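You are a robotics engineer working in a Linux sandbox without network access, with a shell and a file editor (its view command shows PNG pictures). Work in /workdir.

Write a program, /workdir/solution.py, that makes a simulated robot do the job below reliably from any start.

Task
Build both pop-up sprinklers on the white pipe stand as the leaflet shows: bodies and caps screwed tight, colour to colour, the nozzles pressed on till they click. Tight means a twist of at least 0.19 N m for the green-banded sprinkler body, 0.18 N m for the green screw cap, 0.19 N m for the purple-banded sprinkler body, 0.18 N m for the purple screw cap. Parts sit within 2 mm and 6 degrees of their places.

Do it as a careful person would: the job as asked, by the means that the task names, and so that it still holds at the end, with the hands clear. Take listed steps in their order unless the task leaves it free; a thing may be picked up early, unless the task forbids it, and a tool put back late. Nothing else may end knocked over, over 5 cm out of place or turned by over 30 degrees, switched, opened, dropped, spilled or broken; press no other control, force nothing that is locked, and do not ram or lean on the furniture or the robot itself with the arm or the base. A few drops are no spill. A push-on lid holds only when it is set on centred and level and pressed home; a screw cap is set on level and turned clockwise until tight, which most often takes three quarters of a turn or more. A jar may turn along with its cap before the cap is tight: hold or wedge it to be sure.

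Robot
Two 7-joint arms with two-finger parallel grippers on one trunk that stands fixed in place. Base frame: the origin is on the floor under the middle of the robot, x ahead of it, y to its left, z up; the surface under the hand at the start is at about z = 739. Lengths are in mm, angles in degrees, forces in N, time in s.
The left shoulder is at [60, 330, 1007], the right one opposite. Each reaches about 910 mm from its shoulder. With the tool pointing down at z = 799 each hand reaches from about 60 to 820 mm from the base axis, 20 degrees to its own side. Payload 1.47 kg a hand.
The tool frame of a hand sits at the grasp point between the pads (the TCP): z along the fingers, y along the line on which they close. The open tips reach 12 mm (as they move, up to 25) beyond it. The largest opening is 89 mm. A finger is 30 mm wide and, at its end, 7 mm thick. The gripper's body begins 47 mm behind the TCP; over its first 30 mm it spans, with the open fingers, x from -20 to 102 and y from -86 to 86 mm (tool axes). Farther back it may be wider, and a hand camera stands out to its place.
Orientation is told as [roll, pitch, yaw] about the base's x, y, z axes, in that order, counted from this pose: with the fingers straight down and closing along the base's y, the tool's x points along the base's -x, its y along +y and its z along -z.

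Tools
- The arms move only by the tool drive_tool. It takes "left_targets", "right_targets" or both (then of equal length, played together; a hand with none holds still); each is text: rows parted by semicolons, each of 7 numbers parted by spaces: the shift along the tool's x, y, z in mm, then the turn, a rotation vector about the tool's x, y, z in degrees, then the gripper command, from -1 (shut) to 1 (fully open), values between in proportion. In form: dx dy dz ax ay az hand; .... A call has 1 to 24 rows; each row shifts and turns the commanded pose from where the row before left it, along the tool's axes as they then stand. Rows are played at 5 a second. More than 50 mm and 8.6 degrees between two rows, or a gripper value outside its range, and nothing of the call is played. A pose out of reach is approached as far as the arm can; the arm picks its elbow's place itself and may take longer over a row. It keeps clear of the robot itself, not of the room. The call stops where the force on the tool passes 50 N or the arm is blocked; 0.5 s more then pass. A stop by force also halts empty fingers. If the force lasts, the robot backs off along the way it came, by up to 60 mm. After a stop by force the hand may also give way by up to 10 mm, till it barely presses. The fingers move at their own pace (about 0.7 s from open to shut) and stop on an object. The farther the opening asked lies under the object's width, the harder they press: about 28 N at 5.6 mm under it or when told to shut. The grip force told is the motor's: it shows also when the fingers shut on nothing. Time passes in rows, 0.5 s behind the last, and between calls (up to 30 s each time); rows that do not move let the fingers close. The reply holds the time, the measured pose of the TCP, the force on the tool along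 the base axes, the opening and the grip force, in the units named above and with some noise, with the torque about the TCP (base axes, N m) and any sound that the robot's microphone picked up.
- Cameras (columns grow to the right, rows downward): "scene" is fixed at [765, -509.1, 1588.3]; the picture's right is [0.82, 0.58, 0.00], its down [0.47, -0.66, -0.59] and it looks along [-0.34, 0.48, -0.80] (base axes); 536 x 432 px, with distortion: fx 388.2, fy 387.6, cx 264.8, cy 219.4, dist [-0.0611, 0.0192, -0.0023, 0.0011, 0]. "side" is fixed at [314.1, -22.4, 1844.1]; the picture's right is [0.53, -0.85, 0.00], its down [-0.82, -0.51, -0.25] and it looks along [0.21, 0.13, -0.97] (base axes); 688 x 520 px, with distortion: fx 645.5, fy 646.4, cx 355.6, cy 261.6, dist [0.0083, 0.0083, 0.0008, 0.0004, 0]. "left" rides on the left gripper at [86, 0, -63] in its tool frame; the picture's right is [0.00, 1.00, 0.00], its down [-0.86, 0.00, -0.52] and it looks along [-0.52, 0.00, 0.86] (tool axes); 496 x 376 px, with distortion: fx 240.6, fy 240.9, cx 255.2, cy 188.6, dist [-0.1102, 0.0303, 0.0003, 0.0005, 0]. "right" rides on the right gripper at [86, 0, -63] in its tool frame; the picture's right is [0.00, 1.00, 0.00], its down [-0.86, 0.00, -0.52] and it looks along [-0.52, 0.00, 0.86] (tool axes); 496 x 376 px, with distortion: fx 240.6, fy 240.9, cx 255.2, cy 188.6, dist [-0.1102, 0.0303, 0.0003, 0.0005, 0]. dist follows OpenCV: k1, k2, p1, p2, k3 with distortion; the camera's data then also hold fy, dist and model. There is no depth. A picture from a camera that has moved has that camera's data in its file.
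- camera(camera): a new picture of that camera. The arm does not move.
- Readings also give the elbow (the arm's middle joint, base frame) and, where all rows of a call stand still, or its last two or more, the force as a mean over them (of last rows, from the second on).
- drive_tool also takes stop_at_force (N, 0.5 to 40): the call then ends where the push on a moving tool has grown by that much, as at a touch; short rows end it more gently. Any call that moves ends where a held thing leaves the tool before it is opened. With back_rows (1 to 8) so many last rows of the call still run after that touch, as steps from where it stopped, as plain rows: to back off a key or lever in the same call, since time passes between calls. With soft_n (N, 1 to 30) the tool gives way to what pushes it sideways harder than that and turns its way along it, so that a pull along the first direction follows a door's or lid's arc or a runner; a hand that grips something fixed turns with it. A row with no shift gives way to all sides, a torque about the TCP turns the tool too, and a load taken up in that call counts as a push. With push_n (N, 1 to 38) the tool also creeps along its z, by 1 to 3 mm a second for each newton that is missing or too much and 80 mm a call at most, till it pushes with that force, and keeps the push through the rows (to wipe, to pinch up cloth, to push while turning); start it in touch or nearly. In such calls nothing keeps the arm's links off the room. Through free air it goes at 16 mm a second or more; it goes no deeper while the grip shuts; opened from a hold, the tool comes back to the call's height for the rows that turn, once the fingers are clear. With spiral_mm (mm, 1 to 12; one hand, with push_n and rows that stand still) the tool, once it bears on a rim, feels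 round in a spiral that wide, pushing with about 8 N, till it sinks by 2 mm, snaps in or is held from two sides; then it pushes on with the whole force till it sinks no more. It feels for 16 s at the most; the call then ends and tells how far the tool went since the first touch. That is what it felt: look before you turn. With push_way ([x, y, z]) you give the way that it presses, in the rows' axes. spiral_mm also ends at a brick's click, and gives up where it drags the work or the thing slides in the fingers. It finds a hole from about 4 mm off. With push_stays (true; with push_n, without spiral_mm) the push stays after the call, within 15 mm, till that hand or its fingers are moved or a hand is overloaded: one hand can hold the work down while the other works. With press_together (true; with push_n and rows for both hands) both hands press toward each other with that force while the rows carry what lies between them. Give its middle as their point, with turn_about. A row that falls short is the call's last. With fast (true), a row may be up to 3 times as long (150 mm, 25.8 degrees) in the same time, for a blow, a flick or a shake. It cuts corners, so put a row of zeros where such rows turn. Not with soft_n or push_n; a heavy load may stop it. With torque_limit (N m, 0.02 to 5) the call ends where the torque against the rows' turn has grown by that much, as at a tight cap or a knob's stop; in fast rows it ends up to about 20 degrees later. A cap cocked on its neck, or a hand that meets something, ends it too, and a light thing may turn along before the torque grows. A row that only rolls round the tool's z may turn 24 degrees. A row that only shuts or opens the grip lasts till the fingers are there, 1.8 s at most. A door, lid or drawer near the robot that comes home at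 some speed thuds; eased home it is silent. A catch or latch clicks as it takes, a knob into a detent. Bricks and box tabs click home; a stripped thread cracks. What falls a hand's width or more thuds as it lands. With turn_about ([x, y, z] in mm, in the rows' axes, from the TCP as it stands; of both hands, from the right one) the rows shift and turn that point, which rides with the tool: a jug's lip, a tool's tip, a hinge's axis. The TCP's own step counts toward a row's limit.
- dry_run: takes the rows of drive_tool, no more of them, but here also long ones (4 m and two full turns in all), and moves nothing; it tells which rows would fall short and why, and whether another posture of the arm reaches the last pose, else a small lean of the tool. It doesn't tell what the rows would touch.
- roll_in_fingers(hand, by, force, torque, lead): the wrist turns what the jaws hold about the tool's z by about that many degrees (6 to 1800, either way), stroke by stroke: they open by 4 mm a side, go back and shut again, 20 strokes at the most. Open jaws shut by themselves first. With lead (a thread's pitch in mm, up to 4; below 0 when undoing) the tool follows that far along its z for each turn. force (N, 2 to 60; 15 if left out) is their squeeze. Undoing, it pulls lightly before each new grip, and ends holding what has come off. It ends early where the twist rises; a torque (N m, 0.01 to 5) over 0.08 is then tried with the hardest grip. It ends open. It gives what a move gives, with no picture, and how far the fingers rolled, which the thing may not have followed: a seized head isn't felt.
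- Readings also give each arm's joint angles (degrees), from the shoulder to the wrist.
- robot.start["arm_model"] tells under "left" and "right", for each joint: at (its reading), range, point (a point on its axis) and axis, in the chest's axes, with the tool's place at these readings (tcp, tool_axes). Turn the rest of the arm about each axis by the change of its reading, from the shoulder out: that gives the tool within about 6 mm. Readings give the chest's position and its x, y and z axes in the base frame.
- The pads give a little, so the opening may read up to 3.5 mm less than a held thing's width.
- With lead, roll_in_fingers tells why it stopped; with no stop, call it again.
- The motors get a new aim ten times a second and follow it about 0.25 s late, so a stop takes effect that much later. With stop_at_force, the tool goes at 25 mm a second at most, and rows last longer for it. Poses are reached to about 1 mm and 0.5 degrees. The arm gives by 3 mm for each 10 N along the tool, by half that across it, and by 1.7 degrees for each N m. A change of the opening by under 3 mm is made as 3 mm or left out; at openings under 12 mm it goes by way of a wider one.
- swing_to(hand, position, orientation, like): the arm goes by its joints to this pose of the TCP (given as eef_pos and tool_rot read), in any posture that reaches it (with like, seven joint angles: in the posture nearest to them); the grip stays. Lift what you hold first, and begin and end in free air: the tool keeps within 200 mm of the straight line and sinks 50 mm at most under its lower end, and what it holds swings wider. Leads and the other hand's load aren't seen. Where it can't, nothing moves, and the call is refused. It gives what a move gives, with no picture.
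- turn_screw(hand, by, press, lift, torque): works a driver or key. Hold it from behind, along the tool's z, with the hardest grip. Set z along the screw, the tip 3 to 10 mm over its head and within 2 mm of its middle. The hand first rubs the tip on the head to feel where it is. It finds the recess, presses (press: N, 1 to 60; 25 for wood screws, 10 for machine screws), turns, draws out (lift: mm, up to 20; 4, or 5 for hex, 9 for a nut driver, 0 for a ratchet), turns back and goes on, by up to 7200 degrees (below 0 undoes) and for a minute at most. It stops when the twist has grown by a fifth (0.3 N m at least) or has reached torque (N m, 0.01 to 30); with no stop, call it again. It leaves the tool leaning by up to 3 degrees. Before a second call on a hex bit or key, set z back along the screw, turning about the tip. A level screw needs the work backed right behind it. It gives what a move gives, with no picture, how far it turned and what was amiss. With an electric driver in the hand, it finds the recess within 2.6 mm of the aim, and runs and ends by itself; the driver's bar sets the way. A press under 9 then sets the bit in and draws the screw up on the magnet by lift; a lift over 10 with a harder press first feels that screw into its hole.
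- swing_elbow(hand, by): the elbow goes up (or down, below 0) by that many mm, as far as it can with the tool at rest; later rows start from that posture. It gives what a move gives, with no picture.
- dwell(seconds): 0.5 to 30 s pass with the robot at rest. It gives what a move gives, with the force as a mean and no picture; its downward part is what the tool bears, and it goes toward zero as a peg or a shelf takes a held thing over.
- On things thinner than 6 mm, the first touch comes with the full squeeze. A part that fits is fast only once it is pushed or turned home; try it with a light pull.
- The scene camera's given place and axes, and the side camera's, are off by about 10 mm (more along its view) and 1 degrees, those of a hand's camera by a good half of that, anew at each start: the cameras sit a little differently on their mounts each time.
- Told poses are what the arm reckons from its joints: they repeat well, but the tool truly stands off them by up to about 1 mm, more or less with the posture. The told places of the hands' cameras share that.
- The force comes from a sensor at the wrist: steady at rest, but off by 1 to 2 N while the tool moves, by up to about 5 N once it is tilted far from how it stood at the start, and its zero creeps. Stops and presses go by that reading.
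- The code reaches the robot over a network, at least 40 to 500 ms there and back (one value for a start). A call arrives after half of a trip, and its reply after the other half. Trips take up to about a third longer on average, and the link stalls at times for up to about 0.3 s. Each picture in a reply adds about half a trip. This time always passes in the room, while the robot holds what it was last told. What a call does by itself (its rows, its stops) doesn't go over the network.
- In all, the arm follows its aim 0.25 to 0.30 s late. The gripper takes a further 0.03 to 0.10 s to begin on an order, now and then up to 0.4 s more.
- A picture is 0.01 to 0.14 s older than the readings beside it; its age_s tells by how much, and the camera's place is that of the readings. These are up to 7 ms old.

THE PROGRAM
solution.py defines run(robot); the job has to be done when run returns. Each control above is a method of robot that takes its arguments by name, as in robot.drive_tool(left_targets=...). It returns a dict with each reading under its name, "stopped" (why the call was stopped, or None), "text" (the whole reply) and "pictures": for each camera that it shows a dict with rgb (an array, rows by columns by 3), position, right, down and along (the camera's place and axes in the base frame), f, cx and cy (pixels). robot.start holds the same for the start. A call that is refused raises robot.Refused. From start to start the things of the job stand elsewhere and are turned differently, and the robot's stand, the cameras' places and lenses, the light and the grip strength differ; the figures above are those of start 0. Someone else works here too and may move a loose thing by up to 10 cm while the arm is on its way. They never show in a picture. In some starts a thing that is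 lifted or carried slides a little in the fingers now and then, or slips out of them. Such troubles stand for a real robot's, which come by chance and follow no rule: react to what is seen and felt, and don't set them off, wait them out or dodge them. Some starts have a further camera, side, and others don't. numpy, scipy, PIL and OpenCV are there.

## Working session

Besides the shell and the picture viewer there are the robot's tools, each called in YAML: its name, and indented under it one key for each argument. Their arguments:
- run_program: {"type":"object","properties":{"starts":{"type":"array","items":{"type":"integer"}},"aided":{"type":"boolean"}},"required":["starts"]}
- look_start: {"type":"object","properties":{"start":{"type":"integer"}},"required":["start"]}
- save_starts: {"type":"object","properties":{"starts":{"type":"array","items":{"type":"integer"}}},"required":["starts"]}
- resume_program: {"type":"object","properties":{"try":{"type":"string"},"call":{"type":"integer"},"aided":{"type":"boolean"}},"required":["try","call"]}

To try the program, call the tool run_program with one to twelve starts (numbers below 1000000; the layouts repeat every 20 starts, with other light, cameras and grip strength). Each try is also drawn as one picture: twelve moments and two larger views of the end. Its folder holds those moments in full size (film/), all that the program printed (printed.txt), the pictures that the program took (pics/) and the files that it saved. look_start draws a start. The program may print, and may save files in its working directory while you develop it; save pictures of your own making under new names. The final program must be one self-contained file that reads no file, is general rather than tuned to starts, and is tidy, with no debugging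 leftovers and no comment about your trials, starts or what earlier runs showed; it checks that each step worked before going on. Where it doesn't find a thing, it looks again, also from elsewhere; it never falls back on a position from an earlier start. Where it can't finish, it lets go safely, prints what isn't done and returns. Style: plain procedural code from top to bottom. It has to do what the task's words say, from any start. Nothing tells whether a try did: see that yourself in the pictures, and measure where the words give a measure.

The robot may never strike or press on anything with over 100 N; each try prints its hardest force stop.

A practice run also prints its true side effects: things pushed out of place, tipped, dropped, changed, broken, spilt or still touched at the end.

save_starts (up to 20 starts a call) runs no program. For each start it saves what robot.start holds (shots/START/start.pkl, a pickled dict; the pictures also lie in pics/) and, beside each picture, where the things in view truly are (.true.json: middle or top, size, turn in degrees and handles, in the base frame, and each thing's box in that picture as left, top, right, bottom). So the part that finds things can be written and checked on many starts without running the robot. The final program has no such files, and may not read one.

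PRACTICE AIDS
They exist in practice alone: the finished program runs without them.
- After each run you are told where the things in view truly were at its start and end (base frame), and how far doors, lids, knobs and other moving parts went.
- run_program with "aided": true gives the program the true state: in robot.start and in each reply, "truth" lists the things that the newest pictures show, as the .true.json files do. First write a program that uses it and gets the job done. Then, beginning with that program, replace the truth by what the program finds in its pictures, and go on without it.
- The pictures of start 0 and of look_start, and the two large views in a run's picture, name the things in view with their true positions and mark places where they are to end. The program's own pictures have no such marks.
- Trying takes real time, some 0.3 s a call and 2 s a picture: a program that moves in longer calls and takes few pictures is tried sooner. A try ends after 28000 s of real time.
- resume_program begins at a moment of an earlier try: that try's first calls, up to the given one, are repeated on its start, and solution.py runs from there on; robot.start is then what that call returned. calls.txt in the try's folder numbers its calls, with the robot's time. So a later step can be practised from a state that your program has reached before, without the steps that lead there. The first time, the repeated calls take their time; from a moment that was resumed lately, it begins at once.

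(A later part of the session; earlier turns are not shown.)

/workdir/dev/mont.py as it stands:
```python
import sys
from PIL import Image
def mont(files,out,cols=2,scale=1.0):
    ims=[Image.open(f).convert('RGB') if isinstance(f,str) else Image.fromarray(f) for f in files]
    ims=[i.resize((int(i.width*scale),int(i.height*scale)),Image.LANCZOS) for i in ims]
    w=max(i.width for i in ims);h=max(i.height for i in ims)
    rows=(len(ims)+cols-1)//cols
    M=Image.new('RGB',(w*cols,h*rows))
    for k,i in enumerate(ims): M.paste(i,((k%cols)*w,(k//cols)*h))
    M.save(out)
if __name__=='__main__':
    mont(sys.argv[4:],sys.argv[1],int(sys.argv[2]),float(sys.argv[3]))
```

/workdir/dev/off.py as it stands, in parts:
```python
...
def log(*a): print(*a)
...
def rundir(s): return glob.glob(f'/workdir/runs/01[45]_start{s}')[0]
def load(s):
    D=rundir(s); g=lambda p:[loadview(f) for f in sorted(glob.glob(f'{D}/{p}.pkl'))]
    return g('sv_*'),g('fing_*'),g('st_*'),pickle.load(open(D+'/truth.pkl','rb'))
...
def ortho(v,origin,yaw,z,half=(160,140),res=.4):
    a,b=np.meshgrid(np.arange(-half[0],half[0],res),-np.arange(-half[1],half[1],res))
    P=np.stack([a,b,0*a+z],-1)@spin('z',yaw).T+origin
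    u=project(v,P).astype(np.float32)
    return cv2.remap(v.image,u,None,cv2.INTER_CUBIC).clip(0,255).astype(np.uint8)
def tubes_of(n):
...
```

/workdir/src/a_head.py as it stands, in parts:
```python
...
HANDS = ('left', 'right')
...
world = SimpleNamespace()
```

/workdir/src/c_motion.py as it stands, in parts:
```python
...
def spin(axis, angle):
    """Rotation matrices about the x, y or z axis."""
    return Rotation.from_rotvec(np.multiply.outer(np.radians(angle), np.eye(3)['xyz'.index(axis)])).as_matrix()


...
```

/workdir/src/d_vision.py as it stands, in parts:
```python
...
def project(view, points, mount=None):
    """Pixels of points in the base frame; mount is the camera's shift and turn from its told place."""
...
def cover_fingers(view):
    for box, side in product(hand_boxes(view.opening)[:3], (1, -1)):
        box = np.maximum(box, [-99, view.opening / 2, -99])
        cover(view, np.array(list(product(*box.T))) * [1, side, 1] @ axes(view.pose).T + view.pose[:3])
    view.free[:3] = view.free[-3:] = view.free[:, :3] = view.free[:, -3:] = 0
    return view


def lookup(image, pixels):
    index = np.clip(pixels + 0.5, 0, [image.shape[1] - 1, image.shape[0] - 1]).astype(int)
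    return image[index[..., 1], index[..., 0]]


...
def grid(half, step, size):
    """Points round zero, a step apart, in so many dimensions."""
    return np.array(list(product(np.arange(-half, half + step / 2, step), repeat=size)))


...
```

```bash
cd /workdir; cat src/d_vision.py; cat dev/off.py; cat dev/d1.py; cat dev/t3.py
```

```text
# ---------------------------------------------------------------- cameras and outlines

def make_view(hand, shot):
    return SimpleNamespace(hand=hand, image=shot['rgb'].astype(np.float32), place=np.array(shot['position']),
                           turn=np.c_[shot['right'], shot['down'], shot['along']], lens=shot['dist'],
                           focal=np.array([shot['f'], shot['fy']]), middle=np.array([shot['cx'], shot['cy']]),
                           pose=hand_pose(hand), opening=float(reading(hand, 'gripper_width')),
                           free=np.ones(shot['rgb'].shape[:2], np.uint8), colours=None)


def take_view(hand):
    world.readings.update(world.robot.dwell(seconds=0.5))
    return make_view(hand, world.robot.camera(camera=hand)['pictures'][hand])


def eye(view):
    return view.place + view.turn @ world.mount[view.hand][:3]


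def project(view, points, mount=None):
    """Pixels of points in the base frame; mount is the camera's shift and turn from its told place."""
    mount = world.mount[view.hand] if mount is None else mount
    seen = ((points - view.place) @ view.turn - mount[:3]) @ cv2.Rodrigues(np.radians(mount[3:]))[0]
    flat = seen[..., :2] / np.maximum(seen[..., 2:], 5)
    k1, k2, p1, p2, k3 = view.lens
    square = np.minimum(flat[..., :1] ** 2 + flat[..., 1:] ** 2, 3)
    stretch = 1 + square * (k1 + square * (k2 + square * k3)) + 2 * flat @ [[p2], [p1]]
    return (flat * stretch + square * [p2, p1]) * view.focal + view.middle


def cover(view, points):
    """Marks the pixels behind a convex body as hidden."""
    hull = cv2.convexHull(project(view, points).round().astype(np.int32))
    cv2.fillConvexPoly(view.free, hull, 0)
    cv2.polylines(view.free, [hull], True, 0, 5)


def cover_fingers(view):
    for box, side in product(hand_boxes(view.opening)[:3], (1, -1)):
        box = np.maximum(box, [-99, view.opening / 2, -99])
        cover(view, np.array(list(product(*box.T))) * [1, side, 1] @ axes(view.pose).T + view.pose[:3])
    view.free[:3] = view.free[-3:] = view.free[:, :3] = view.free[:, -3:] = 0
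    return view


def lookup(image, pixels):
    index = np.clip(pixels + 0.5, 0, [image.shape[1] - 1, image.shape[0] - 1]).astype(int)
    return image[index[..., 1], index[..., 0]]


def frame_along(axis):
    """A rotation whose z is that axis and whose y is level."""
    return spin('z', heading(axis)) @ spin('y', np.degrees(np.arccos(np.clip(axis[2], -1, 1))))


def rod_outline(tubes, viewer):
    """Points and tangents of the rims and flanks of a stack of tubes that the viewer can see."""
    ring = spin('z', np.arange(3.75, 360, 7.5))
    points, tangents = [], []
    for outer, inner, low, high, _ in tubes:
        for radius, height in product({outer, inner} - {0}, (low, high)):
            points.append(ring[:, :, 0] * radius + height * UP)
            tangents.append(ring[:, :, 1])
        spread = np.degrees(np.arccos(outer / max(norm(viewer[:2]), outer)))
        heights = np.linspace(low, high, int(min(high - low, 20)) + 2)[1:-1, None]
        for flank in spin('z', heading(viewer) + np.array([spread, -spread]))[:, :, 0]:
            points.append(flank * outer + heights * UP)
            tangents.append(np.ones_like(heights) * UP)
    points, tangents = np.vstack(points), np.vstack(tangents)
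    rays = viewer - points
    run = (rays[:, :2] ** 2).sum(1) + 1e-9
    nearest = -(points * rays)[:, :2].sum(1) / run
    visible = np.ones(len(points), bool)
    for outer, _, low, high, _ in tubes:
        half = np.sqrt(np.maximum(nearest ** 2 - ((points[:, :2] ** 2).sum(1) - (outer - 0.1) ** 2) / run, 0))
        slab = np.sort(([low + 0.04, high - 0.04] - points[:, 2:]) / (rays[:, 2:] + 1e-9))
        visible &= np.minimum(nearest + half, slab[:, 1]) <= np.maximum(np.maximum(nearest - half, slab[:, 0]), 0)
    return points[visible], tangents[visible]


def outline(rods, viewer):
    pieces = []
    for foot, axis, tubes in rods:
        turn = frame_along(axis)
        points, tangents = rod_outline(tubes, (viewer - foot) @ turn)
        pieces.append([points @ turn.T + foot, tangents @ turn.T])
    return np.concatenate(pieces, axis=1)


def finger_outline(opening):
    pieces = []
    for (start, end, count), side in product(FINGER_EDGES[:6 if opening < 55 else 4], (1, -1)):
        points = (np.linspace(start, end, count) + [0, opening / 2, tip_length(opening)]) * [1, side, 1]
        pieces.append([points, np.gradient(points, axis=0)])
    return np.concatenate(pieces, axis=1)


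def nearest_edges(view, pixels, normals, reach):
    """How far along each normal the likeliest edge lies, and how strong it is."""
    steps = np.arange(-reach - 1.5, reach + 1.51, 0.5)
    profile = 0
    for aside in (-1, 0, 1):
        line = (pixels + aside * normals[:, ::-1] * [-1, 1])[:, None] + steps[:, None] * normals[:, None]
        profile += cv2.remap(view.image, line.astype(np.float32), None, cv2.INTER_CUBIC, borderMode=cv2.BORDER_REPLICATE)
    slope = norm(profile[:, 3:] - profile[:, :-3], axis=2) / 7.8
    before, here, after, steps = slope[:, :-2], slope[:, 1:-1], slope[:, 2:], steps[2:-3] + 0.25
    merit = (here >= before) * (here > after) * (here > 2) * np.sqrt(here) * np.exp(-(steps / reach) ** 2)
    best = np.arange(len(pixels)), merit.argmax(1)
    between = 0.25 * (before - after)[best] / np.minimum((before - 2 * here + after)[best], -1e-6)
    return steps[best[1]] + np.clip(between, -0.25, 0.25), here[best] * (merit[best] > 0)


def edge_normals(view, points, tangents, mount=None):
    along = project(view, points + 0.1 * tangents, mount) - project(view, points, mount)
    return along[:, ::-1] * [1, -1] / (norm(along, axis=1, keepdims=True) + 1e-12)


def edge_votes(view, points, tangents, shifts):
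    """How well an outline lies on the picture's edges at each of many shifts."""
    rise, run = np.gradient(cv2.GaussianBlur(np.sqrt(view.image), (0, 0), 1.2), axis=(0, 1))
    normals, votes = edge_normals(view, points, tangents), np.zeros(len(shifts))
    for point, normal in zip(points, normals):
        if lookup(view.free, project(view, point)):
            pixels = project(view, point + shifts)
            votes += np.sqrt(norm(lookup(run, pixels) * normal[0] + lookup(rise, pixels) * normal[1], axis=1))
    return votes


def grid(half, step, size):
    """Points round zero, a step apart, in so many dimensions."""
    return np.array(list(product(np.arange(-half, half + step / 2, step), repeat=size)))


def fit(sightings, start, spread, reaches):
    """Changes the values till the outlines lie on the edges in the pictures.

    A sighting is a view, a function that gives an outline as a viewer sees it, and a function that
    turns the values into that outline's turn and origin and the camera's mount.  Returns the
    values and, for each sighting, the share of its outline that lies on an edge.
    """
    def pixels_of(view, place, points, values):
        turn, origin, mount = place(values)
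        return project(view, points @ turn.T + origin, mount)

    start, spread = np.array(start, float), np.array(spread, float)
    values, nudges = start.copy(), np.eye(len(start)) * 0.01
    for reach in reaches:
        slopes, misses, weights, support = [np.zeros((0, len(start)))], [[]], [[]], []
        for view, shape, place in sightings:
            turn, origin, mount = place(values)
            points, tangents = shape((eye(view) - origin) @ turn)
            pixels = pixels_of(view, place, points, values)
            free = lookup(view.free, pixels) > 0
            if free.sum() < max(12, 0.25 * len(free)):
                support.append(np.nan)
                continue
            points, pixels = points[free], pixels[free]
            normals = edge_normals(view, points @ turn.T + origin, tangents[free] @ turn.T, mount)
            miss, strength = nearest_edges(view, pixels, normals, reach)
            slopes.append(np.transpose([((pixels_of(view, place, points, values + nudge) - pixels) * normals).sum(1)
                                        for nudge in nudges]) / 0.01)
            misses.append(miss)
            weights.append(np.minimum(strength / 10, 1))
            support.append(np.mean(np.minimum(strength / 5, 1) * (abs(miss) < 0.8)))
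        slopes, misses, weights = np.vstack(slopes), np.concatenate(misses), np.concatenate(weights)
        change = np.zeros(len(start))
        for _ in range(6):
            trust = slopes.T * weights ** 2 / (1 + ((misses - slopes @ change) / (0.22 * reach)) ** 2)
            change = np.linalg.solve(trust @ slopes + np.diag(spread ** -2), trust @ misses + (start - values) / spread ** 2)
        values += change
    return values, np.array(support)


def finger_sighting(view, first):
    """The hand's own fingers, for a fit whose values hold the camera's mount from that index on."""
    shape = finger_outline(view.opening)
    bare = SimpleNamespace(**vars(view))
    bare.free = np.pad(np.ones_like(view.free)[3:-3, 3:-3], 3)
    return bare, lambda viewer: shape, lambda values: (axes(view.pose), view.pose[:3], values[first:first + 6])


def mount_from_fingers(views):
    """Where a hand's camera sits on its mount, from the fingers that it sees, and how well they fit."""
    sightings, shifts, votes = [finger_sighting(view, 0) for view in views], grid(21, 1.5, 3) * [1, 1, 1.5], 0
    for view, _, _ in sightings:
        points, tangents = finger_outline(view.opening) @ axes(view.pose).T
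        votes += edge_votes(view, points + view.pose[:3], tangents, -shifts @ view.turn.T)
    fits = [fit(sightings, np.r_[shift, 0, 0, 0], [10, 10, 20, 1, 1, 1], (5, 4, 3, 2, 2))
            for shift in shifts[np.argsort(-votes)[:8]]]
    mount, support = max(fits, key=lambda result: result[1].mean())
    return mount, support.mean()

import glob,pickle,time,sys,os
for f in sorted(glob.glob('/workdir/src/[a-y]_*.py')): exec(compile(open(f).read(),f,'exec'))
sys.path.insert(0,'/workdir/dev')
from mont import mont
np.set_printoptions(suppress=True,precision=2,linewidth=200)
def log(*a): print(*a)
def loadview(f,h=None):
    d=pickle.load(open(f,'rb')); h=h or ('left' if 'left' in os.path.basename(f) else 'right')
    world.readings=d['last']; v=make_view(h,d['pic']); v.truth=d['truth']
    R=v.turn@Rotation.from_euler('zyx',[90,-31.13,0],degrees=True).as_matrix().T
    v.pose=np.r_[v.place-R@dict(left=[87,.33,-62.85],right=[85.5,0,-62.35])[h],Rotation.from_matrix(R*[1,-1,-1]).as_euler('ZXY',degrees=True)*[1,1,-1]]
    return v
def rundir(s): return glob.glob(f'/workdir/runs/01[45]_start{s}')[0]
def load(s):
    D=rundir(s); g=lambda p:[loadview(f) for f in sorted(glob.glob(f'{D}/{p}.pkl'))]
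    return g('sv_*'),g('fing_*'),g('st_*'),pickle.load(open(D+'/truth.pkl','rb'))
def overlay(v,uv,cen=None,half=60,z=6,uv2=None):
    if cen is None: cen=(uv.min(0)+uv.max(0))/2
    x0,y0=int(cen[0])-half,int(cen[1])-half
    M=np.array([[z,0,-(x0-.5)*z-.5],[0,z,-(y0-.5)*z-.5]],float)
    im=cv2.warpAffine(v.image.astype(np.uint8),M,(int(2*half*z),int(2*half*z)),flags=cv2.INTER_CUBIC)
    for U,col in ((uv,(255,0,0)),(uv2,(0,255,255))):
        if U is None: continue
        for p in U@M[:,:2].T+M[:,2]:
            if np.abs(p).max()<1e4: cv2.circle(im,(int(round(p[0])),int(round(p[1]))),1,col,-1)
    return im
def ortho(v,origin,yaw,z,half=(160,140),res=.4):
    a,b=np.meshgrid(np.arange(-half[0],half[0],res),-np.arange(-half[1],half[1],res))
    P=np.stack([a,b,0*a+z],-1)@spin('z',yaw).T+origin
    u=project(v,P).astype(np.float32)
    return cv2.remap(v.image,u,None,cv2.INTER_CUBIC).clip(0,255).astype(np.uint8)
def tubes_of(n):
    if 'stem' in n: return stem_tubes(99 if 'short' in n else 134)
    if 'spring' in n: return spring_tubes(59.5 if 'short' in n else 94.5)
    if 'cap' in n: return cap_tubes(n.split()[0])
    if 'spray' in n: return nozzle_tubes(n.split()[0])
    if 'seal' in n: return SEAL_TUBES
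    if 'filter' in n: return FILTER_TUBES
    if 'body' in n: return body_tubes(85 if 'green' in n else 120,n.split('-')[0])
import pickle
def log(*a): print(f"[{world.readings['time_s']:.0f}]",*a,file=open('log.txt','a'))
def snap(c,name):
    r=world.robot.camera(camera=c)
    for t in r.get('truth',[]): world.truth[(t['name'],round(t['centre'][0]/20),round(t['centre'][1]/20))]=t
    pickle.dump(dict(pic=r['pictures'][c],truth=r.get('truth'),last={k:v for k,v in world.readings.items() if k not in('pictures','truth')}),open(name+'.pkl','wb'))
    return r
def obstacle_points():
    P=[]
    for t in world.truth.values():
        sx,sy,sz=t['size']
        g=np.array(list(product(np.linspace(-sx/2,sx/2,int(sx/20)+2),np.linspace(-sy/2,sy/2,int(sy/20)+2),[sz/2])))
        if 'leaflet' in t['name']:
            w=g@spin('z',t['yaw']).T; s=np.sign((spin('z',t['yaw'])@[0,1,0])[0]); g[:,2]=s*g[:,1]/sy*sz
        P.append(g@spin('z',t['yaw']).T+t['centre'])
    return np.vstack(P)
def run(robot):
    world.robot=robot; world.readings=dict(robot.start); world.opening=dict(left=88.7,right=88.7)
    world.truth={(t['name'],round(t['centre'][0]/20),round(t['centre'][1]/20)):t for t in robot.start['truth']}
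    world.table=740.
    for h in HANDS: log(h,swing(h,np.array([380,560*SIDE[h],1090,35*SIDE[h],0,0.])))
    for h in HANDS:
        for i,(x,y,yaw) in enumerate([(350,450,0),(640,450,0),(640,150,0),(350,150,0)]):
            ok=swing(h,np.array([x,y*SIDE[h],1075,yaw,0,31.])); log(h,i,ok,reading(h,'joint angles'))
            snap(h,f'sv_{h}{i}')
            if i==0: grip(h,20); snap(h,f'fing_{h}'); grip(h,88.7)
        st=[t for t in world.truth.values() if 'stand' in t['name']][0]
        u=spin('z',st['yaw'])[:,0]; posts=[st['centre']+u*s for s in(-60,60)]
        p=min(posts,key=lambda p:norm((p-SHOULDER[h])[:2])); b=heading(p-SHOULDER[h]); O=obstacle_points()
        for i,rel in enumerate((-120,0,120)):
            for z in range(120,320,20):
                g=np.r_[p[:2],740+z,b+rel,0,0]
                if clearance(g,88.7,O)>25: break
            log(h,'close',g.round(),travel(h,g),reading(h,'joint angles')); snap(h,f'st_{h}{i}')
        park(h)
    pickle.dump(list(world.truth.values()),open('truth.pkl','wb'))
exec(open('/workdir/dev/off.py').read())
REF={}
for s in range(20,40):
    sv,fg,st,T=load(s); world.mount={h:np.zeros(6) for h in HANDS}; t0=time.time()
    for i,h in enumerate(HANDS):
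        world.mount[h],q=mount_from_fingers([sv[4*i+1],fg[i]]); print(round(q,2),end=' ')
    F=dict(world.mount)
    S=[t for t in T if 'stand' in t['name']][0]; z=S['foot_top_z'][0]
    o=np.r_[S['centre'][:2],0]-spin('z',S['yaw'])@[0,15,0]
    things=[([((POSTS[c],0,0),UP,post_tubes(c)[1:]) for c in POSTS],[o[0],o[1],S['yaw']],'stand')]
    for t in T:
        if tubes_of(t['name']) and t['tilt']<3 and 'body' not in t['name'] and 'spring' not in t['name']: things.append(([((0,0,0),UP,tubes_of(t['name']))],t['centre'][:2]+[0],t['name']))
    V=[cover_fingers(v) for v in sv+st]; sg=[]
    for k,(rods,p,n) in enumerate(things):
        for v in V:
            if not lookup(v.free,project(v,np.r_[p[:2],z+20])): continue
            i=6*HANDS.index(v.hand)
            sg.append((v,lambda e,r=rods:outline(r,e),lambda x,k=k,i=i:(cv2.Rodrigues(UP*np.radians(x[15+3*k]))[0],np.array([x[13+3*k],x[14+3*k],x[12]]),x[i:i+6])))
    x0=np.r_[F['left'],F['right'],z,np.ravel([p for _,p,_ in things])]
    x0[[3,9]]+=.35; x0[[1,7]]+=.6
    x,sup=fit(sg,x0,[10,10,10,1,1,1]*2+[.01]+[2,2,1]*len(things),(5,4,3,2,2,1.5,1.5))
    d=(x-x0)[13:].reshape(-1,3)[:,:2]
    print(s,'dL',x[:6]-F['left'],'dR',x[6:12]-F['right'],'z',round(x[12]-z,1),'xy',d.mean(0),d.std(0),'sup',np.nanmean(sup).round(2),round(time.time()-t0),flush=True)
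    REF[s]=dict(mount=dict(left=x[:6],right=x[6:12]),fing=F,table=x[12],things=[(n,x[13+3*k:16+3*k]) for k,(_,_,n) in enumerate(things)])
pickle.dump(REF,open('/workdir/dev/ref.pkl','wb'))
```

```bash
cd /workdir; cat dev/mont.py; cat > dev/t6.py <<'E'
exec(open('/workdir/dev/off.py').read())
s=int(sys.argv[1]); sv,fg,st,T=load(s)
ims=[v.image.astype(np.uint8) for v in sv]
from PIL import Image
Image.fromarray(np.vstack([np.hstack([ims[1],ims[2],ims[6],ims[5]]),np.hstack([ims[0],ims[3],ims[7],ims[4]])])).save('/workdir/v/a.png')
for t in T: print(t['name'],t['centre'],t['size'],t['yaw'],t['tilt'],t['foot_top_z'])
E
python dev/t6.py 25
```

```text
import sys
from PIL import Image
def mont(files,out,cols=2,scale=1.0):
    ims=[Image.open(f).convert('RGB') if isinstance(f,str) else Image.fromarray(f) for f in files]
    ims=[i.resize((int(i.width*scale),int(i.height*scale)),Image.LANCZOS) for i in ims]
    w=max(i.width for i in ims);h=max(i.height for i in ims)
    rows=(len(ims)+cols-1)//cols
    M=Image.new('RGB',(w*cols,h*rows))
    for k,i in enumerate(ims): M.paste(i,((k%cols)*w,(k//cols)*h))
    M.save(out)
if __name__=='__main__':
    mont(sys.argv[4:],sys.argv[1],int(sys.argv[2]),float(sys.argv[3]))
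white pipe stand [598.0, -31.0, 762.0] [263.0, 194.0, 53.0] 88.0 0 [735.0, 788.0]
short riser stem [738.0, 0.0, 785.0] [30.0, 30.0, 99.0] 92.0 0 [735.0, 835.0]
short riser spring [747.0, 172.0, 765.0] [23.0, 22.0, 60.0] 40.0 0 [735.0, 795.0]
wiper seal [421.0, 65.0, 742.0] [36.0, 36.0, 14.0] -128.0 0 [735.0, 749.0]
nozzle filter [535.0, 152.0, 741.0] [13.0, 13.0, 22.0] 53.0 82 [730.0, 751.0]
tall riser stem [545.0, -252.0, 802.0] [30.0, 30.0, 134.0] 12.0 0 [735.0, 870.0]
tall riser spring [481.0, -454.0, 795.0] [23.0, 22.0, 94.0] -93.0 0 [747.0, 842.0]
wiper seal [697.0, -353.0, 742.0] [36.0, 36.0, 14.0] 60.0 0 [735.0, 749.0]
nozzle filter [488.0, -347.0, 746.0] [13.0, 13.0, 22.0] 107.0 0 [735.0, 757.0]
green-banded sprinkler body [616.0, 290.0, 754.0] [37.0, 37.0, 85.0] -115.0 90 [735.0, 773.0]
green screw cap [679.0, 197.0, 744.0] [46.0, 46.0, 18.0] 175.0 0 [735.0, 753.0]
yellow spray nozzle [662.0, 140.0, 744.0] [21.0, 21.0, 17.0] 149.0 0 [735.0, 752.0]
purple-banded sprinkler body [753.0, -187.0, 754.0] [37.0, 37.0, 120.0] 69.0 90 [735.0, 773.0]
purple screw cap [431.0, -105.0, 744.0] [46.0, 46.0, 18.0] -55.0 0 [735.0, 753.0]
red spray nozzle [631.0, -265.0, 744.0] [21.0, 21.0, 17.0] 130.0 0 [735.0, 752.0]
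wooden parts holder [482.0, -424.0, 754.0] [120.0, 50.0, 38.0] -93.0 0 [735.0, 773.0]
wooden parts holder [508.0, 230.0, 754.0] [120.0, 50.0, 38.0] -105.0 0 [735.0, 773.0]
leaflet [940.0, -9.0, 868.0] [420.0, 193.0, 265.0] -89.0 0 [735.0, 1001.0]
```

View /workdir/v/a.png

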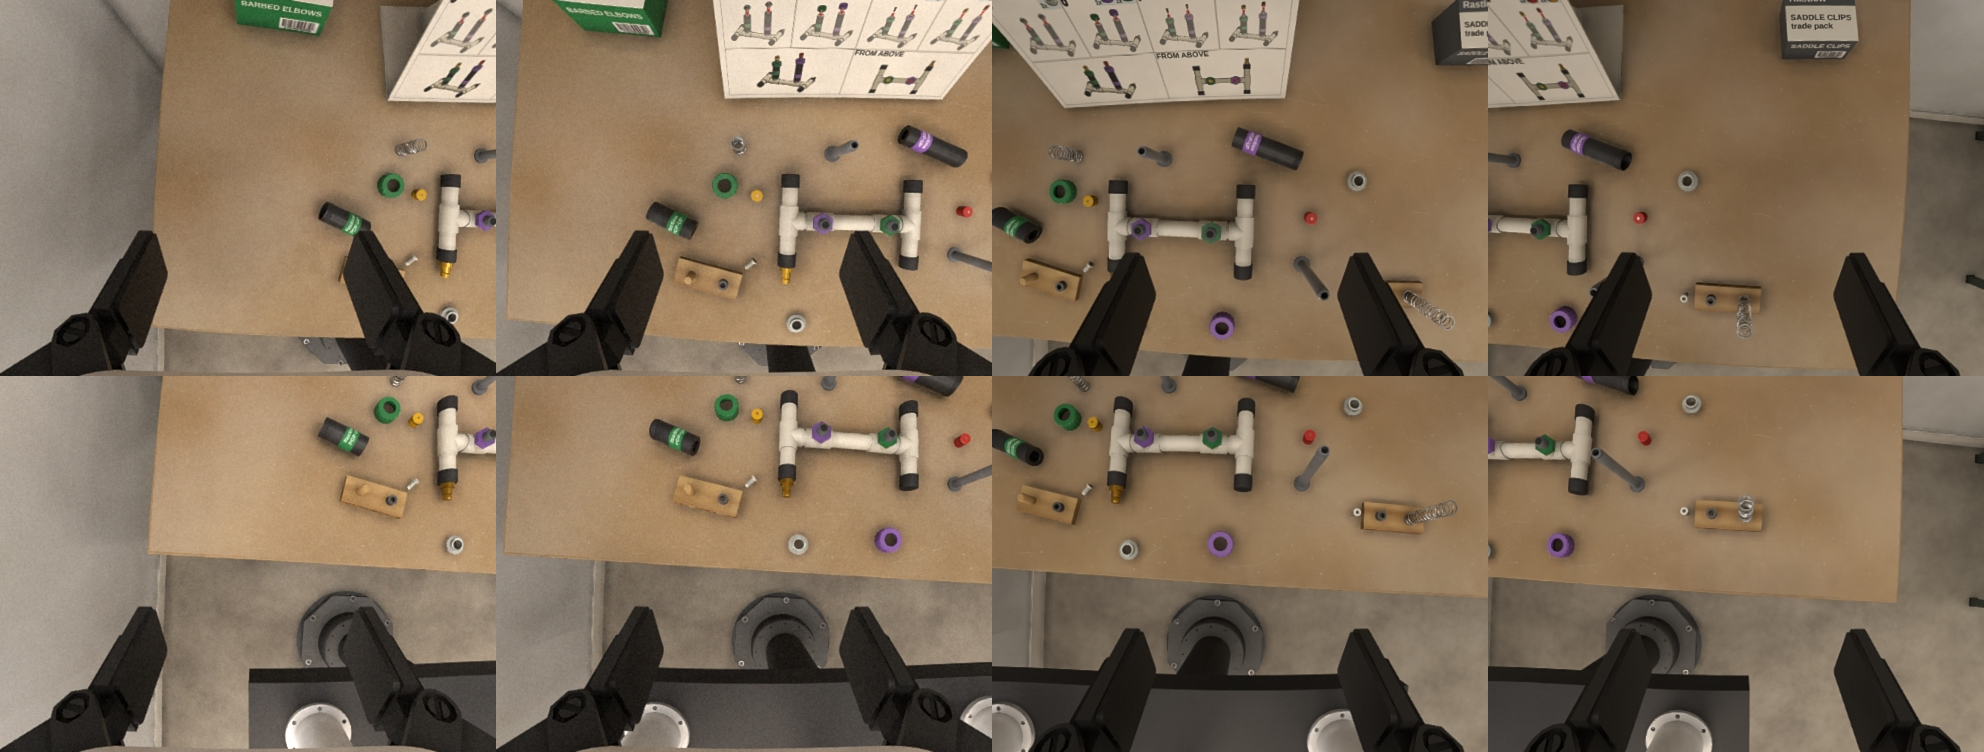

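```bash
cd /workdir; cat > dev/t7.py <<'E'
exec(open('/workdir/dev/off.py').read())
REF=pickle.load(open('/workdir/dev/ref.pkl','rb'))
from PIL import Image
ims=[]
for s in range(20,40):
    sv,fg,st,T=load(s)
    ims+= [sv[2].image.astype(np.uint8),sv[6].image.astype(np.uint8)]
mont(ims,'/workdir/v/a.png',8,.5)
E
python dev/t7.py; python -c "import matplotlib; print(matplotlib.__version__)"
```

```text
Traceback (most recent call last):
  File "<string>", line 1, in <module>
    import matplotlib; print(matplotlib.__version__)
    ^^^^^^^^^^^^^^^^^
ModuleNotFoundError: No module named 'matplotlib'
```

View /workdir/v/a.png

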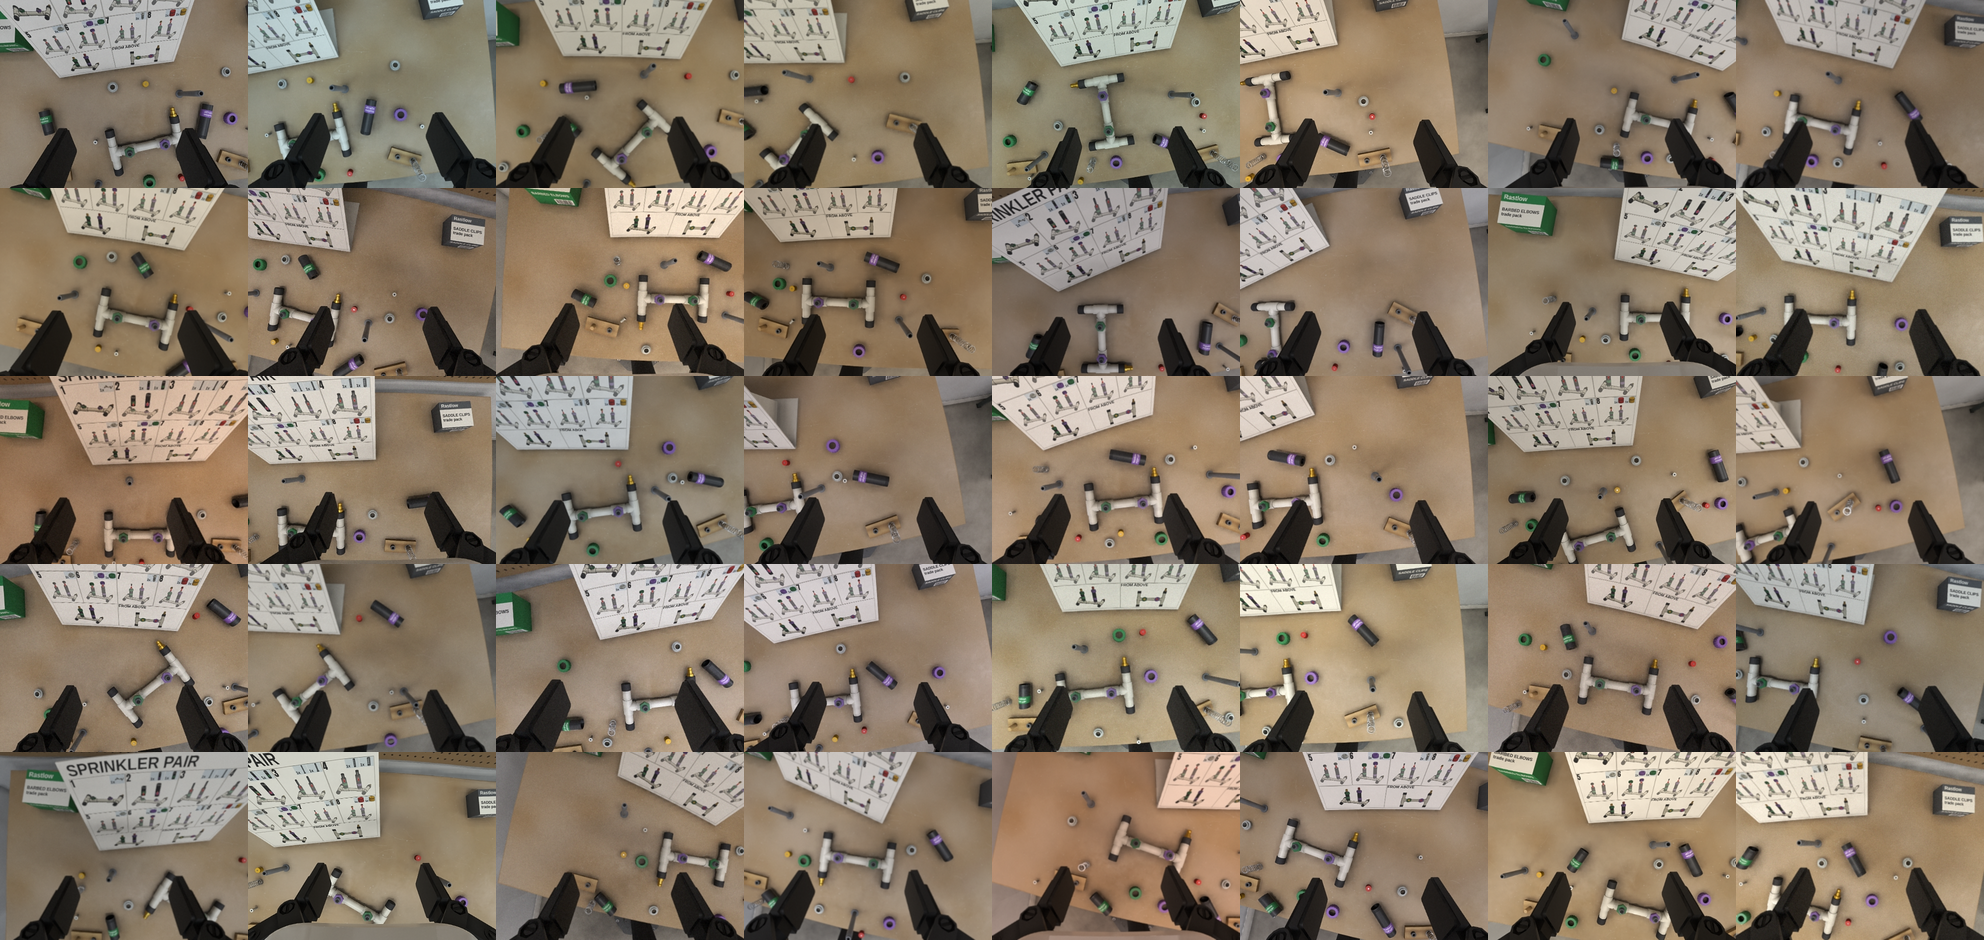

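```bash
cd /workdir; cat > dev/t7.py <<'E'
exec(open('/workdir/dev/off.py').read())
REF=pickle.load(open('/workdir/dev/ref.pkl','rb'))
from PIL import Image
OPP=np.array([[1/3,1/3,1/3],[1,-1,0],[0,-1,1]],np.float32).T
def tones(view): return np.log(view.image+8)@OPP
def relative(view,ground):
    t=tones(view); small=cv2.resize(t,None,fx=.25,fy=.25,interpolation=cv2.INTER_AREA)
    for scale in (1.5,1,1):
        w=view.free[2::4,2::4,None]*np.exp(-(((small-ground)/[.2,.05,.08]/scale)**2).sum(2,keepdims=True))+1e-9
        ground=cv2.GaussianBlur(w*small+1e-3*ground,(0,0),6)/cv2.GaussianBlur(w+1e-3,(0,0),6)[...,None]
    return t-cv2.resize(ground,t.shape[1::-1])
D={};ims=[]
for s in range(20,40):
    sv,fg,st,T=load(s); world.mount=REF[s]['mount']; world.table=z=REF[s]['table']
    mid=np.c_[grid(1,.05,2)*[120,450]+[510,0],np.full(41*41,z)]
    for v in sv: cover_fingers(v)
    for h in HANDS:
        V=[v for v in sv if v.hand==h]
        g=np.median(np.vstack([lookup(tones(v),project(v,mid))[lookup(v.free,project(v,mid))>0] for v in V]),axis=0)
        print(s,h,g)
        for k,v in enumerate(V):
            r=relative(v,g)
            if k==2+(h=='left'): ims.append(np.clip(128*np.exp(r@np.linalg.inv(OPP)*1.3),0,255).astype(np.uint8))
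            for t in T:
                tb=tubes_of(t['name'])
                if not tb or t['tilt']>3: continue
                for ro,ri,a,b,c in tb:
                    P=np.array([np.r_[t['centre'][:2],t['foot_top_z'][0]+zz]+spin('z',an)[:,0]*(ro+ri)/2 for an in range(0,360,90) for zz in np.linspace(a,b,4)[1:-1]])
                    u=project(v,P); f=lookup(v.free,u)>0
                    if f.all(): D.setdefault(t['name'].split()[-1]+' '+c,[]).append(np.median(lookup(r,u),axis=0))
            u=project(v,mid); D.setdefault('table',[]).extend(lookup(r,u)[lookup(v.free,u)>0][::20])
for k,x in D.items():
    print(k,len(x)); print(np.percentile(x,[2,10,50,90,98],axis=0).T)
mont(ims,'/workdir/v/a.png',8,.5)
E
python dev/t7.py | tail -52
```

```text
34 left [ 4.96  0.1  -0.2 ]
34 right [ 5.13  0.11 -0.21]
35 left [ 4.97  0.17 -0.2 ]
35 right [ 4.89  0.08 -0.14]
36 left [ 4.83  0.1  -0.15]
36 right [ 4.94  0.1  -0.2 ]
37 left [ 4.78  0.15 -0.2 ]
37 right [ 4.85  0.13 -0.17]
38 left [ 4.87  0.26 -0.28]
38 right [ 4.93  0.14 -0.17]
39 left [ 5.    0.16 -0.26]
39 right [ 4.96  0.15 -0.24]
stem grey 428
[[-0.76 -0.66 -0.44 -0.22 -0.13]
 [-0.16 -0.14 -0.12 -0.08 -0.05]
 [ 0.1   0.15  0.19  0.24  0.26]]
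spring wire 390
[[-0.53 -0.39 -0.12  0.15  0.41]
 [-0.13 -0.11 -0.07 -0.02  0.01]
 [ 0.01  0.06  0.12  0.17  0.2 ]]
seal light 534
[[-0.37 -0.18  0.08  0.23  0.32]
 [-0.17 -0.16 -0.14 -0.12 -0.11]
 [ 0.12  0.13  0.17  0.2   0.22]]
filter grey 162
[[-0.57 -0.41  0.05  0.28  0.37]
 [-0.14 -0.13 -0.1  -0.06 -0.03]
 [ 0.04  0.08  0.14  0.19  0.2 ]]
filter light 156
[[ 0.23  0.26  0.37  0.47  0.51]
 [-0.13 -0.13 -0.1  -0.09 -0.08]
 [ 0.11  0.12  0.15  0.19  0.2 ]]
cap green 137
[[-0.84 -0.59 -0.41 -0.24 -0.21]
 [-0.82 -0.8  -0.66 -0.54 -0.5 ]
 [-0.29 -0.25 -0.19 -0.12 -0.09]]
nozzle yellow 175
[[-0.63 -0.39 -0.08  0.06  0.12]
 [ 0.06  0.07  0.09  0.12  0.14]
 [-1.   -0.88 -0.67 -0.49 -0.4 ]]
table 8186
[[-0.9  -0.26  0.    0.05  0.38]
 [-0.13 -0.06 -0.    0.02  0.07]
 [-0.11 -0.02  0.    0.1   0.23]]
cap purple 172
[[-0.52 -0.29 -0.02  0.05  0.1 ]
 [ 0.09  0.11  0.14  0.18  0.2 ]
 [ 0.56  0.58  0.67  0.73  0.76]]
nozzle red 186
[[-0.8  -0.65 -0.39 -0.22 -0.12]
 [ 0.49  0.57  0.71  0.89  0.93]
 [-0.01  0.03  0.1   0.16  0.18]]
```

View /workdir/v/a.png

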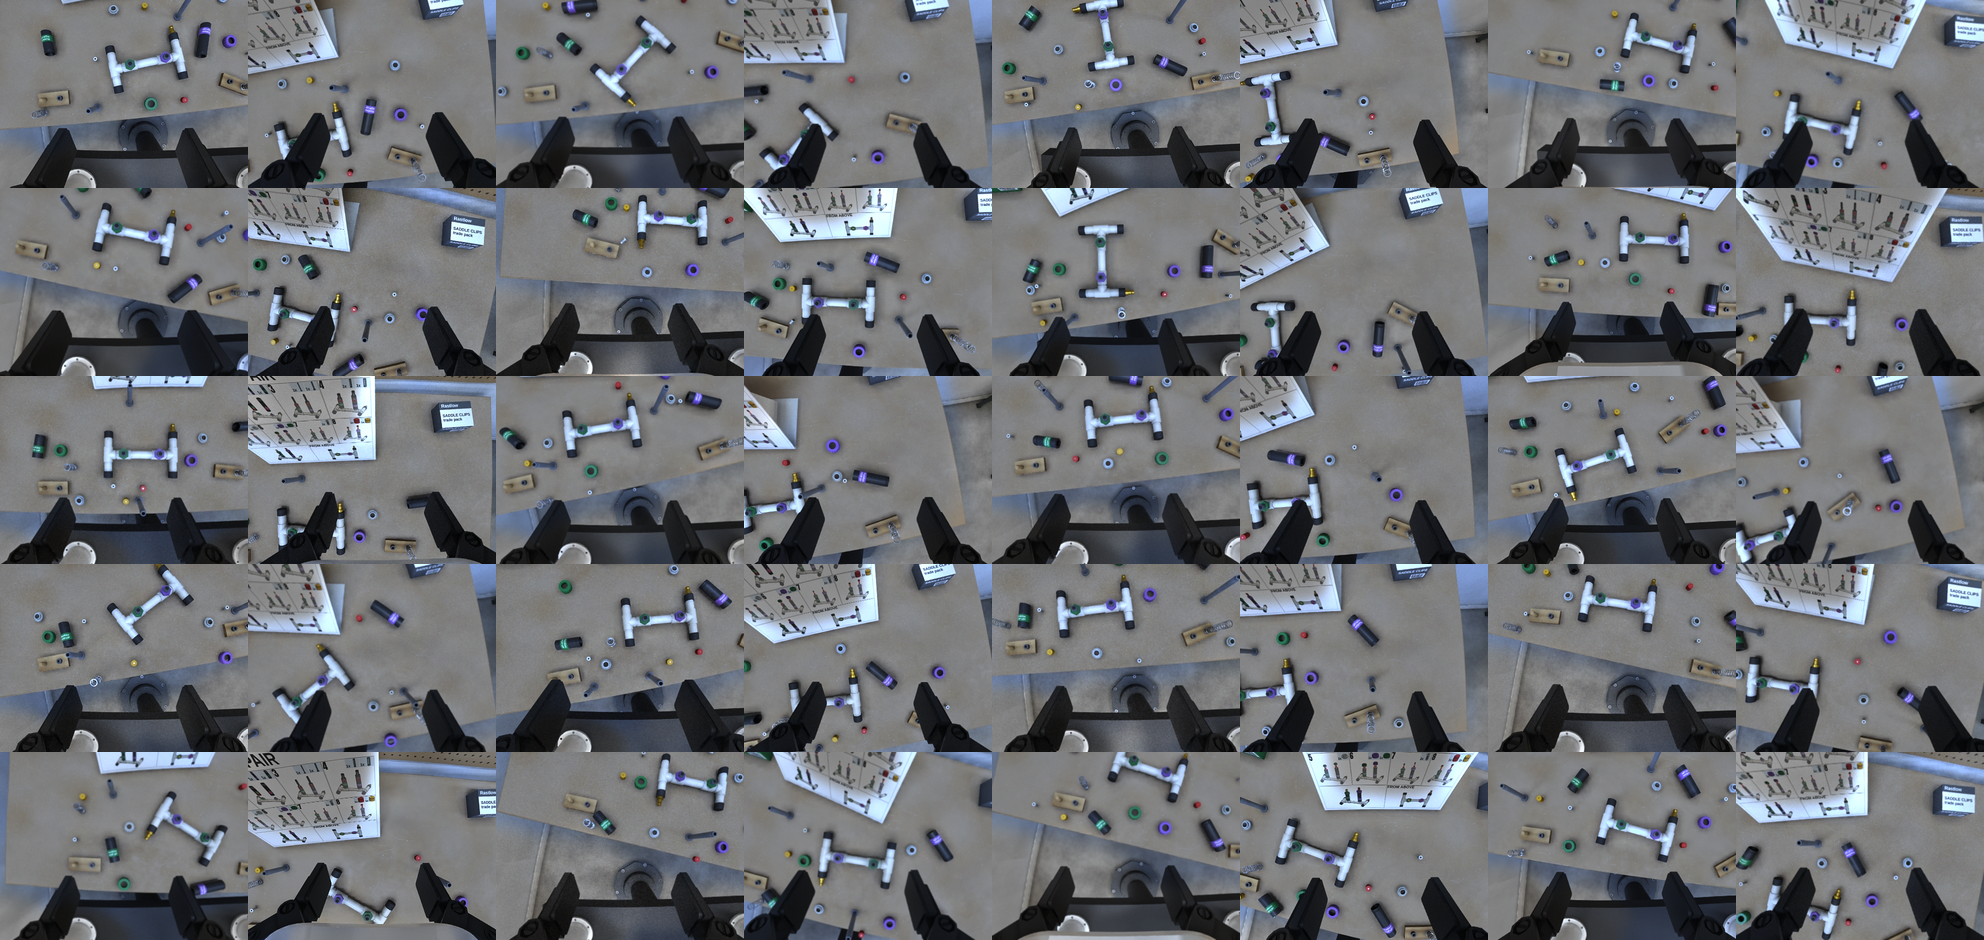

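```bash
cd /workdir; cat > dev/t8.py <<'E'
exec(open('/workdir/dev/off.py').read())
import json
REF=pickle.load(open('/workdir/dev/ref.pkl','rb'))
for s in range(20,40):
    T=pickle.load(open(rundir(s)+'/truth.pkl','rb'))
    parts=[t for t in T if tubes_of(t['name'])]
    out=[]
    for t in T:
        if not tubes_of(t['name']) and 'stand' not in t['name']:
            d=min(norm(np.maximum(abs((np.array(p['centre'])-t['centre'])@spin('z',t['yaw']))[:2]-np.array(t['size'][:2])/2,0)) for p in parts if 'tall riser spring' not in p['name'])
            out.append(f"{t['name'][:7]} {t['size'] if 'box' in t['name'] else ''} {np.int_(t['centre'][:2])} {t['yaw']:.0f} d={d:.0f}")
    print(s,'|'.join(out))
ims=[]
for s in (25,27,39):
    sv,fg,st,T=load(s); world.mount=REF[s]['mount']; z=REF[s]['table']
    H=[t for t in T if 'holder' in t['name'] and t['centre'][1]>0][0]
    for v in (sv[0],sv[3],sv[7]):
        ims.append(ortho(v,np.r_[H['centre'][:2],0],H['yaw'],z+12,(100,75),.4))
    ims.append(ortho(sv[5],np.array([950,-550,0]),0,z,(200,150),.8))
mont(ims,'/workdir/v/a.png',4,1)
E
python dev/t8.py
```

```text
20 wooden   [ 433 -256] -108 d=107|wooden   [379 420] -84 d=22|leaflet  [869 204] -82 d=61
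21 wooden   [389 448] -84 d=95|leaflet  [903 150] -92 d=59
22 wooden   [ 446 -183] -78 d=76|wooden   [395 543] -82 d=13|leaflet  [921 179] -81 d=161
23 wooden   [ 473 -388] -122 d=111|wooden   [523 394] -100 d=36|leaflet  [923 -90] -105 d=91
24 wooden   [ 343 -204] -76 d=96|wooden   [511 499] -102 d=50|leaflet  [919 140] -99 d=65
25 wooden   [ 482 -424] -93 d=17|wooden   [508 230] -105 d=23|leaflet  [940  -9] -89 d=93
26 wooden   [304 418] -80 d=34|leaflet  [822 222] -67 d=207
27 wooden   [ 278 -315] -93 d=43|wooden   [380 386] -94 d=75|elbow b [160.0, 110.0, 80.0] [927 472] -99 d=244|leaflet  [817 -69] -101 d=156
28 wooden   [ 381 -243] -95 d=99|wooden   [323 427] -89 d=47|elbow b [160.0, 110.0, 80.0] [862 552] -94 d=324|leaflet  [803  66] -88 d=62
29 wooden   [ 472 -194] -70 d=156|wooden   [343 537] -78 d=42|leaflet  [855 335] -91 d=51
30 wooden   [403 478] -84 d=57|leaflet  [904 258] -73 d=71|wooden   [ 468 -283] -112 d=83
31 wooden   [328 491] -78 d=66|leaflet  [860 298] -87 d=58|wooden   [551 -80] -53 d=66
32 wooden   [ 501 -265] -79 d=43|wooden   [375 427] -81 d=47|leaflet  [885 177] -94 d=65
33 wooden   [ 431 -355] -115 d=70|wooden   [314 362] -79 d=49|elbow b [160.0, 110.0, 80.0] [821 582] -84 d=186|leaflet  [873  46] -79 d=76
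34 wooden   [ 478 -140] -68 d=70|wooden   [430 516] -86 d=57|leaflet  [949 150] -89 d=85
35 wooden   [ 353 -186] -104 d=66|wooden   [548 416] -97 d=8|leaflet  [933  31] -103 d=99
36 wooden   [326 303] -92 d=52|elbow b [160.0, 110.0, 80.0] [870 403] -97 d=232|leaflet  [781  47] -85 d=87|wooden   [ 296 -355] -97 d=35|saddle  [120.0, 90.0, 60.0] [ 833 -577] -86 d=261
37 wooden   [ 430 -390] -142 d=65|wooden   [546 309] -104 d=44|leaflet  [936 -57] -116 d=119
38 wooden   [548 335] -104 d=34|wooden   [ 360 -340] -91 d=68|leaflet  [ 911 -199] -89 d=173
39 wooden   [ 313 -291] -63 d=154|wooden   [438 456] -99 d=51|leaflet  [873  47] -87 d=93
```

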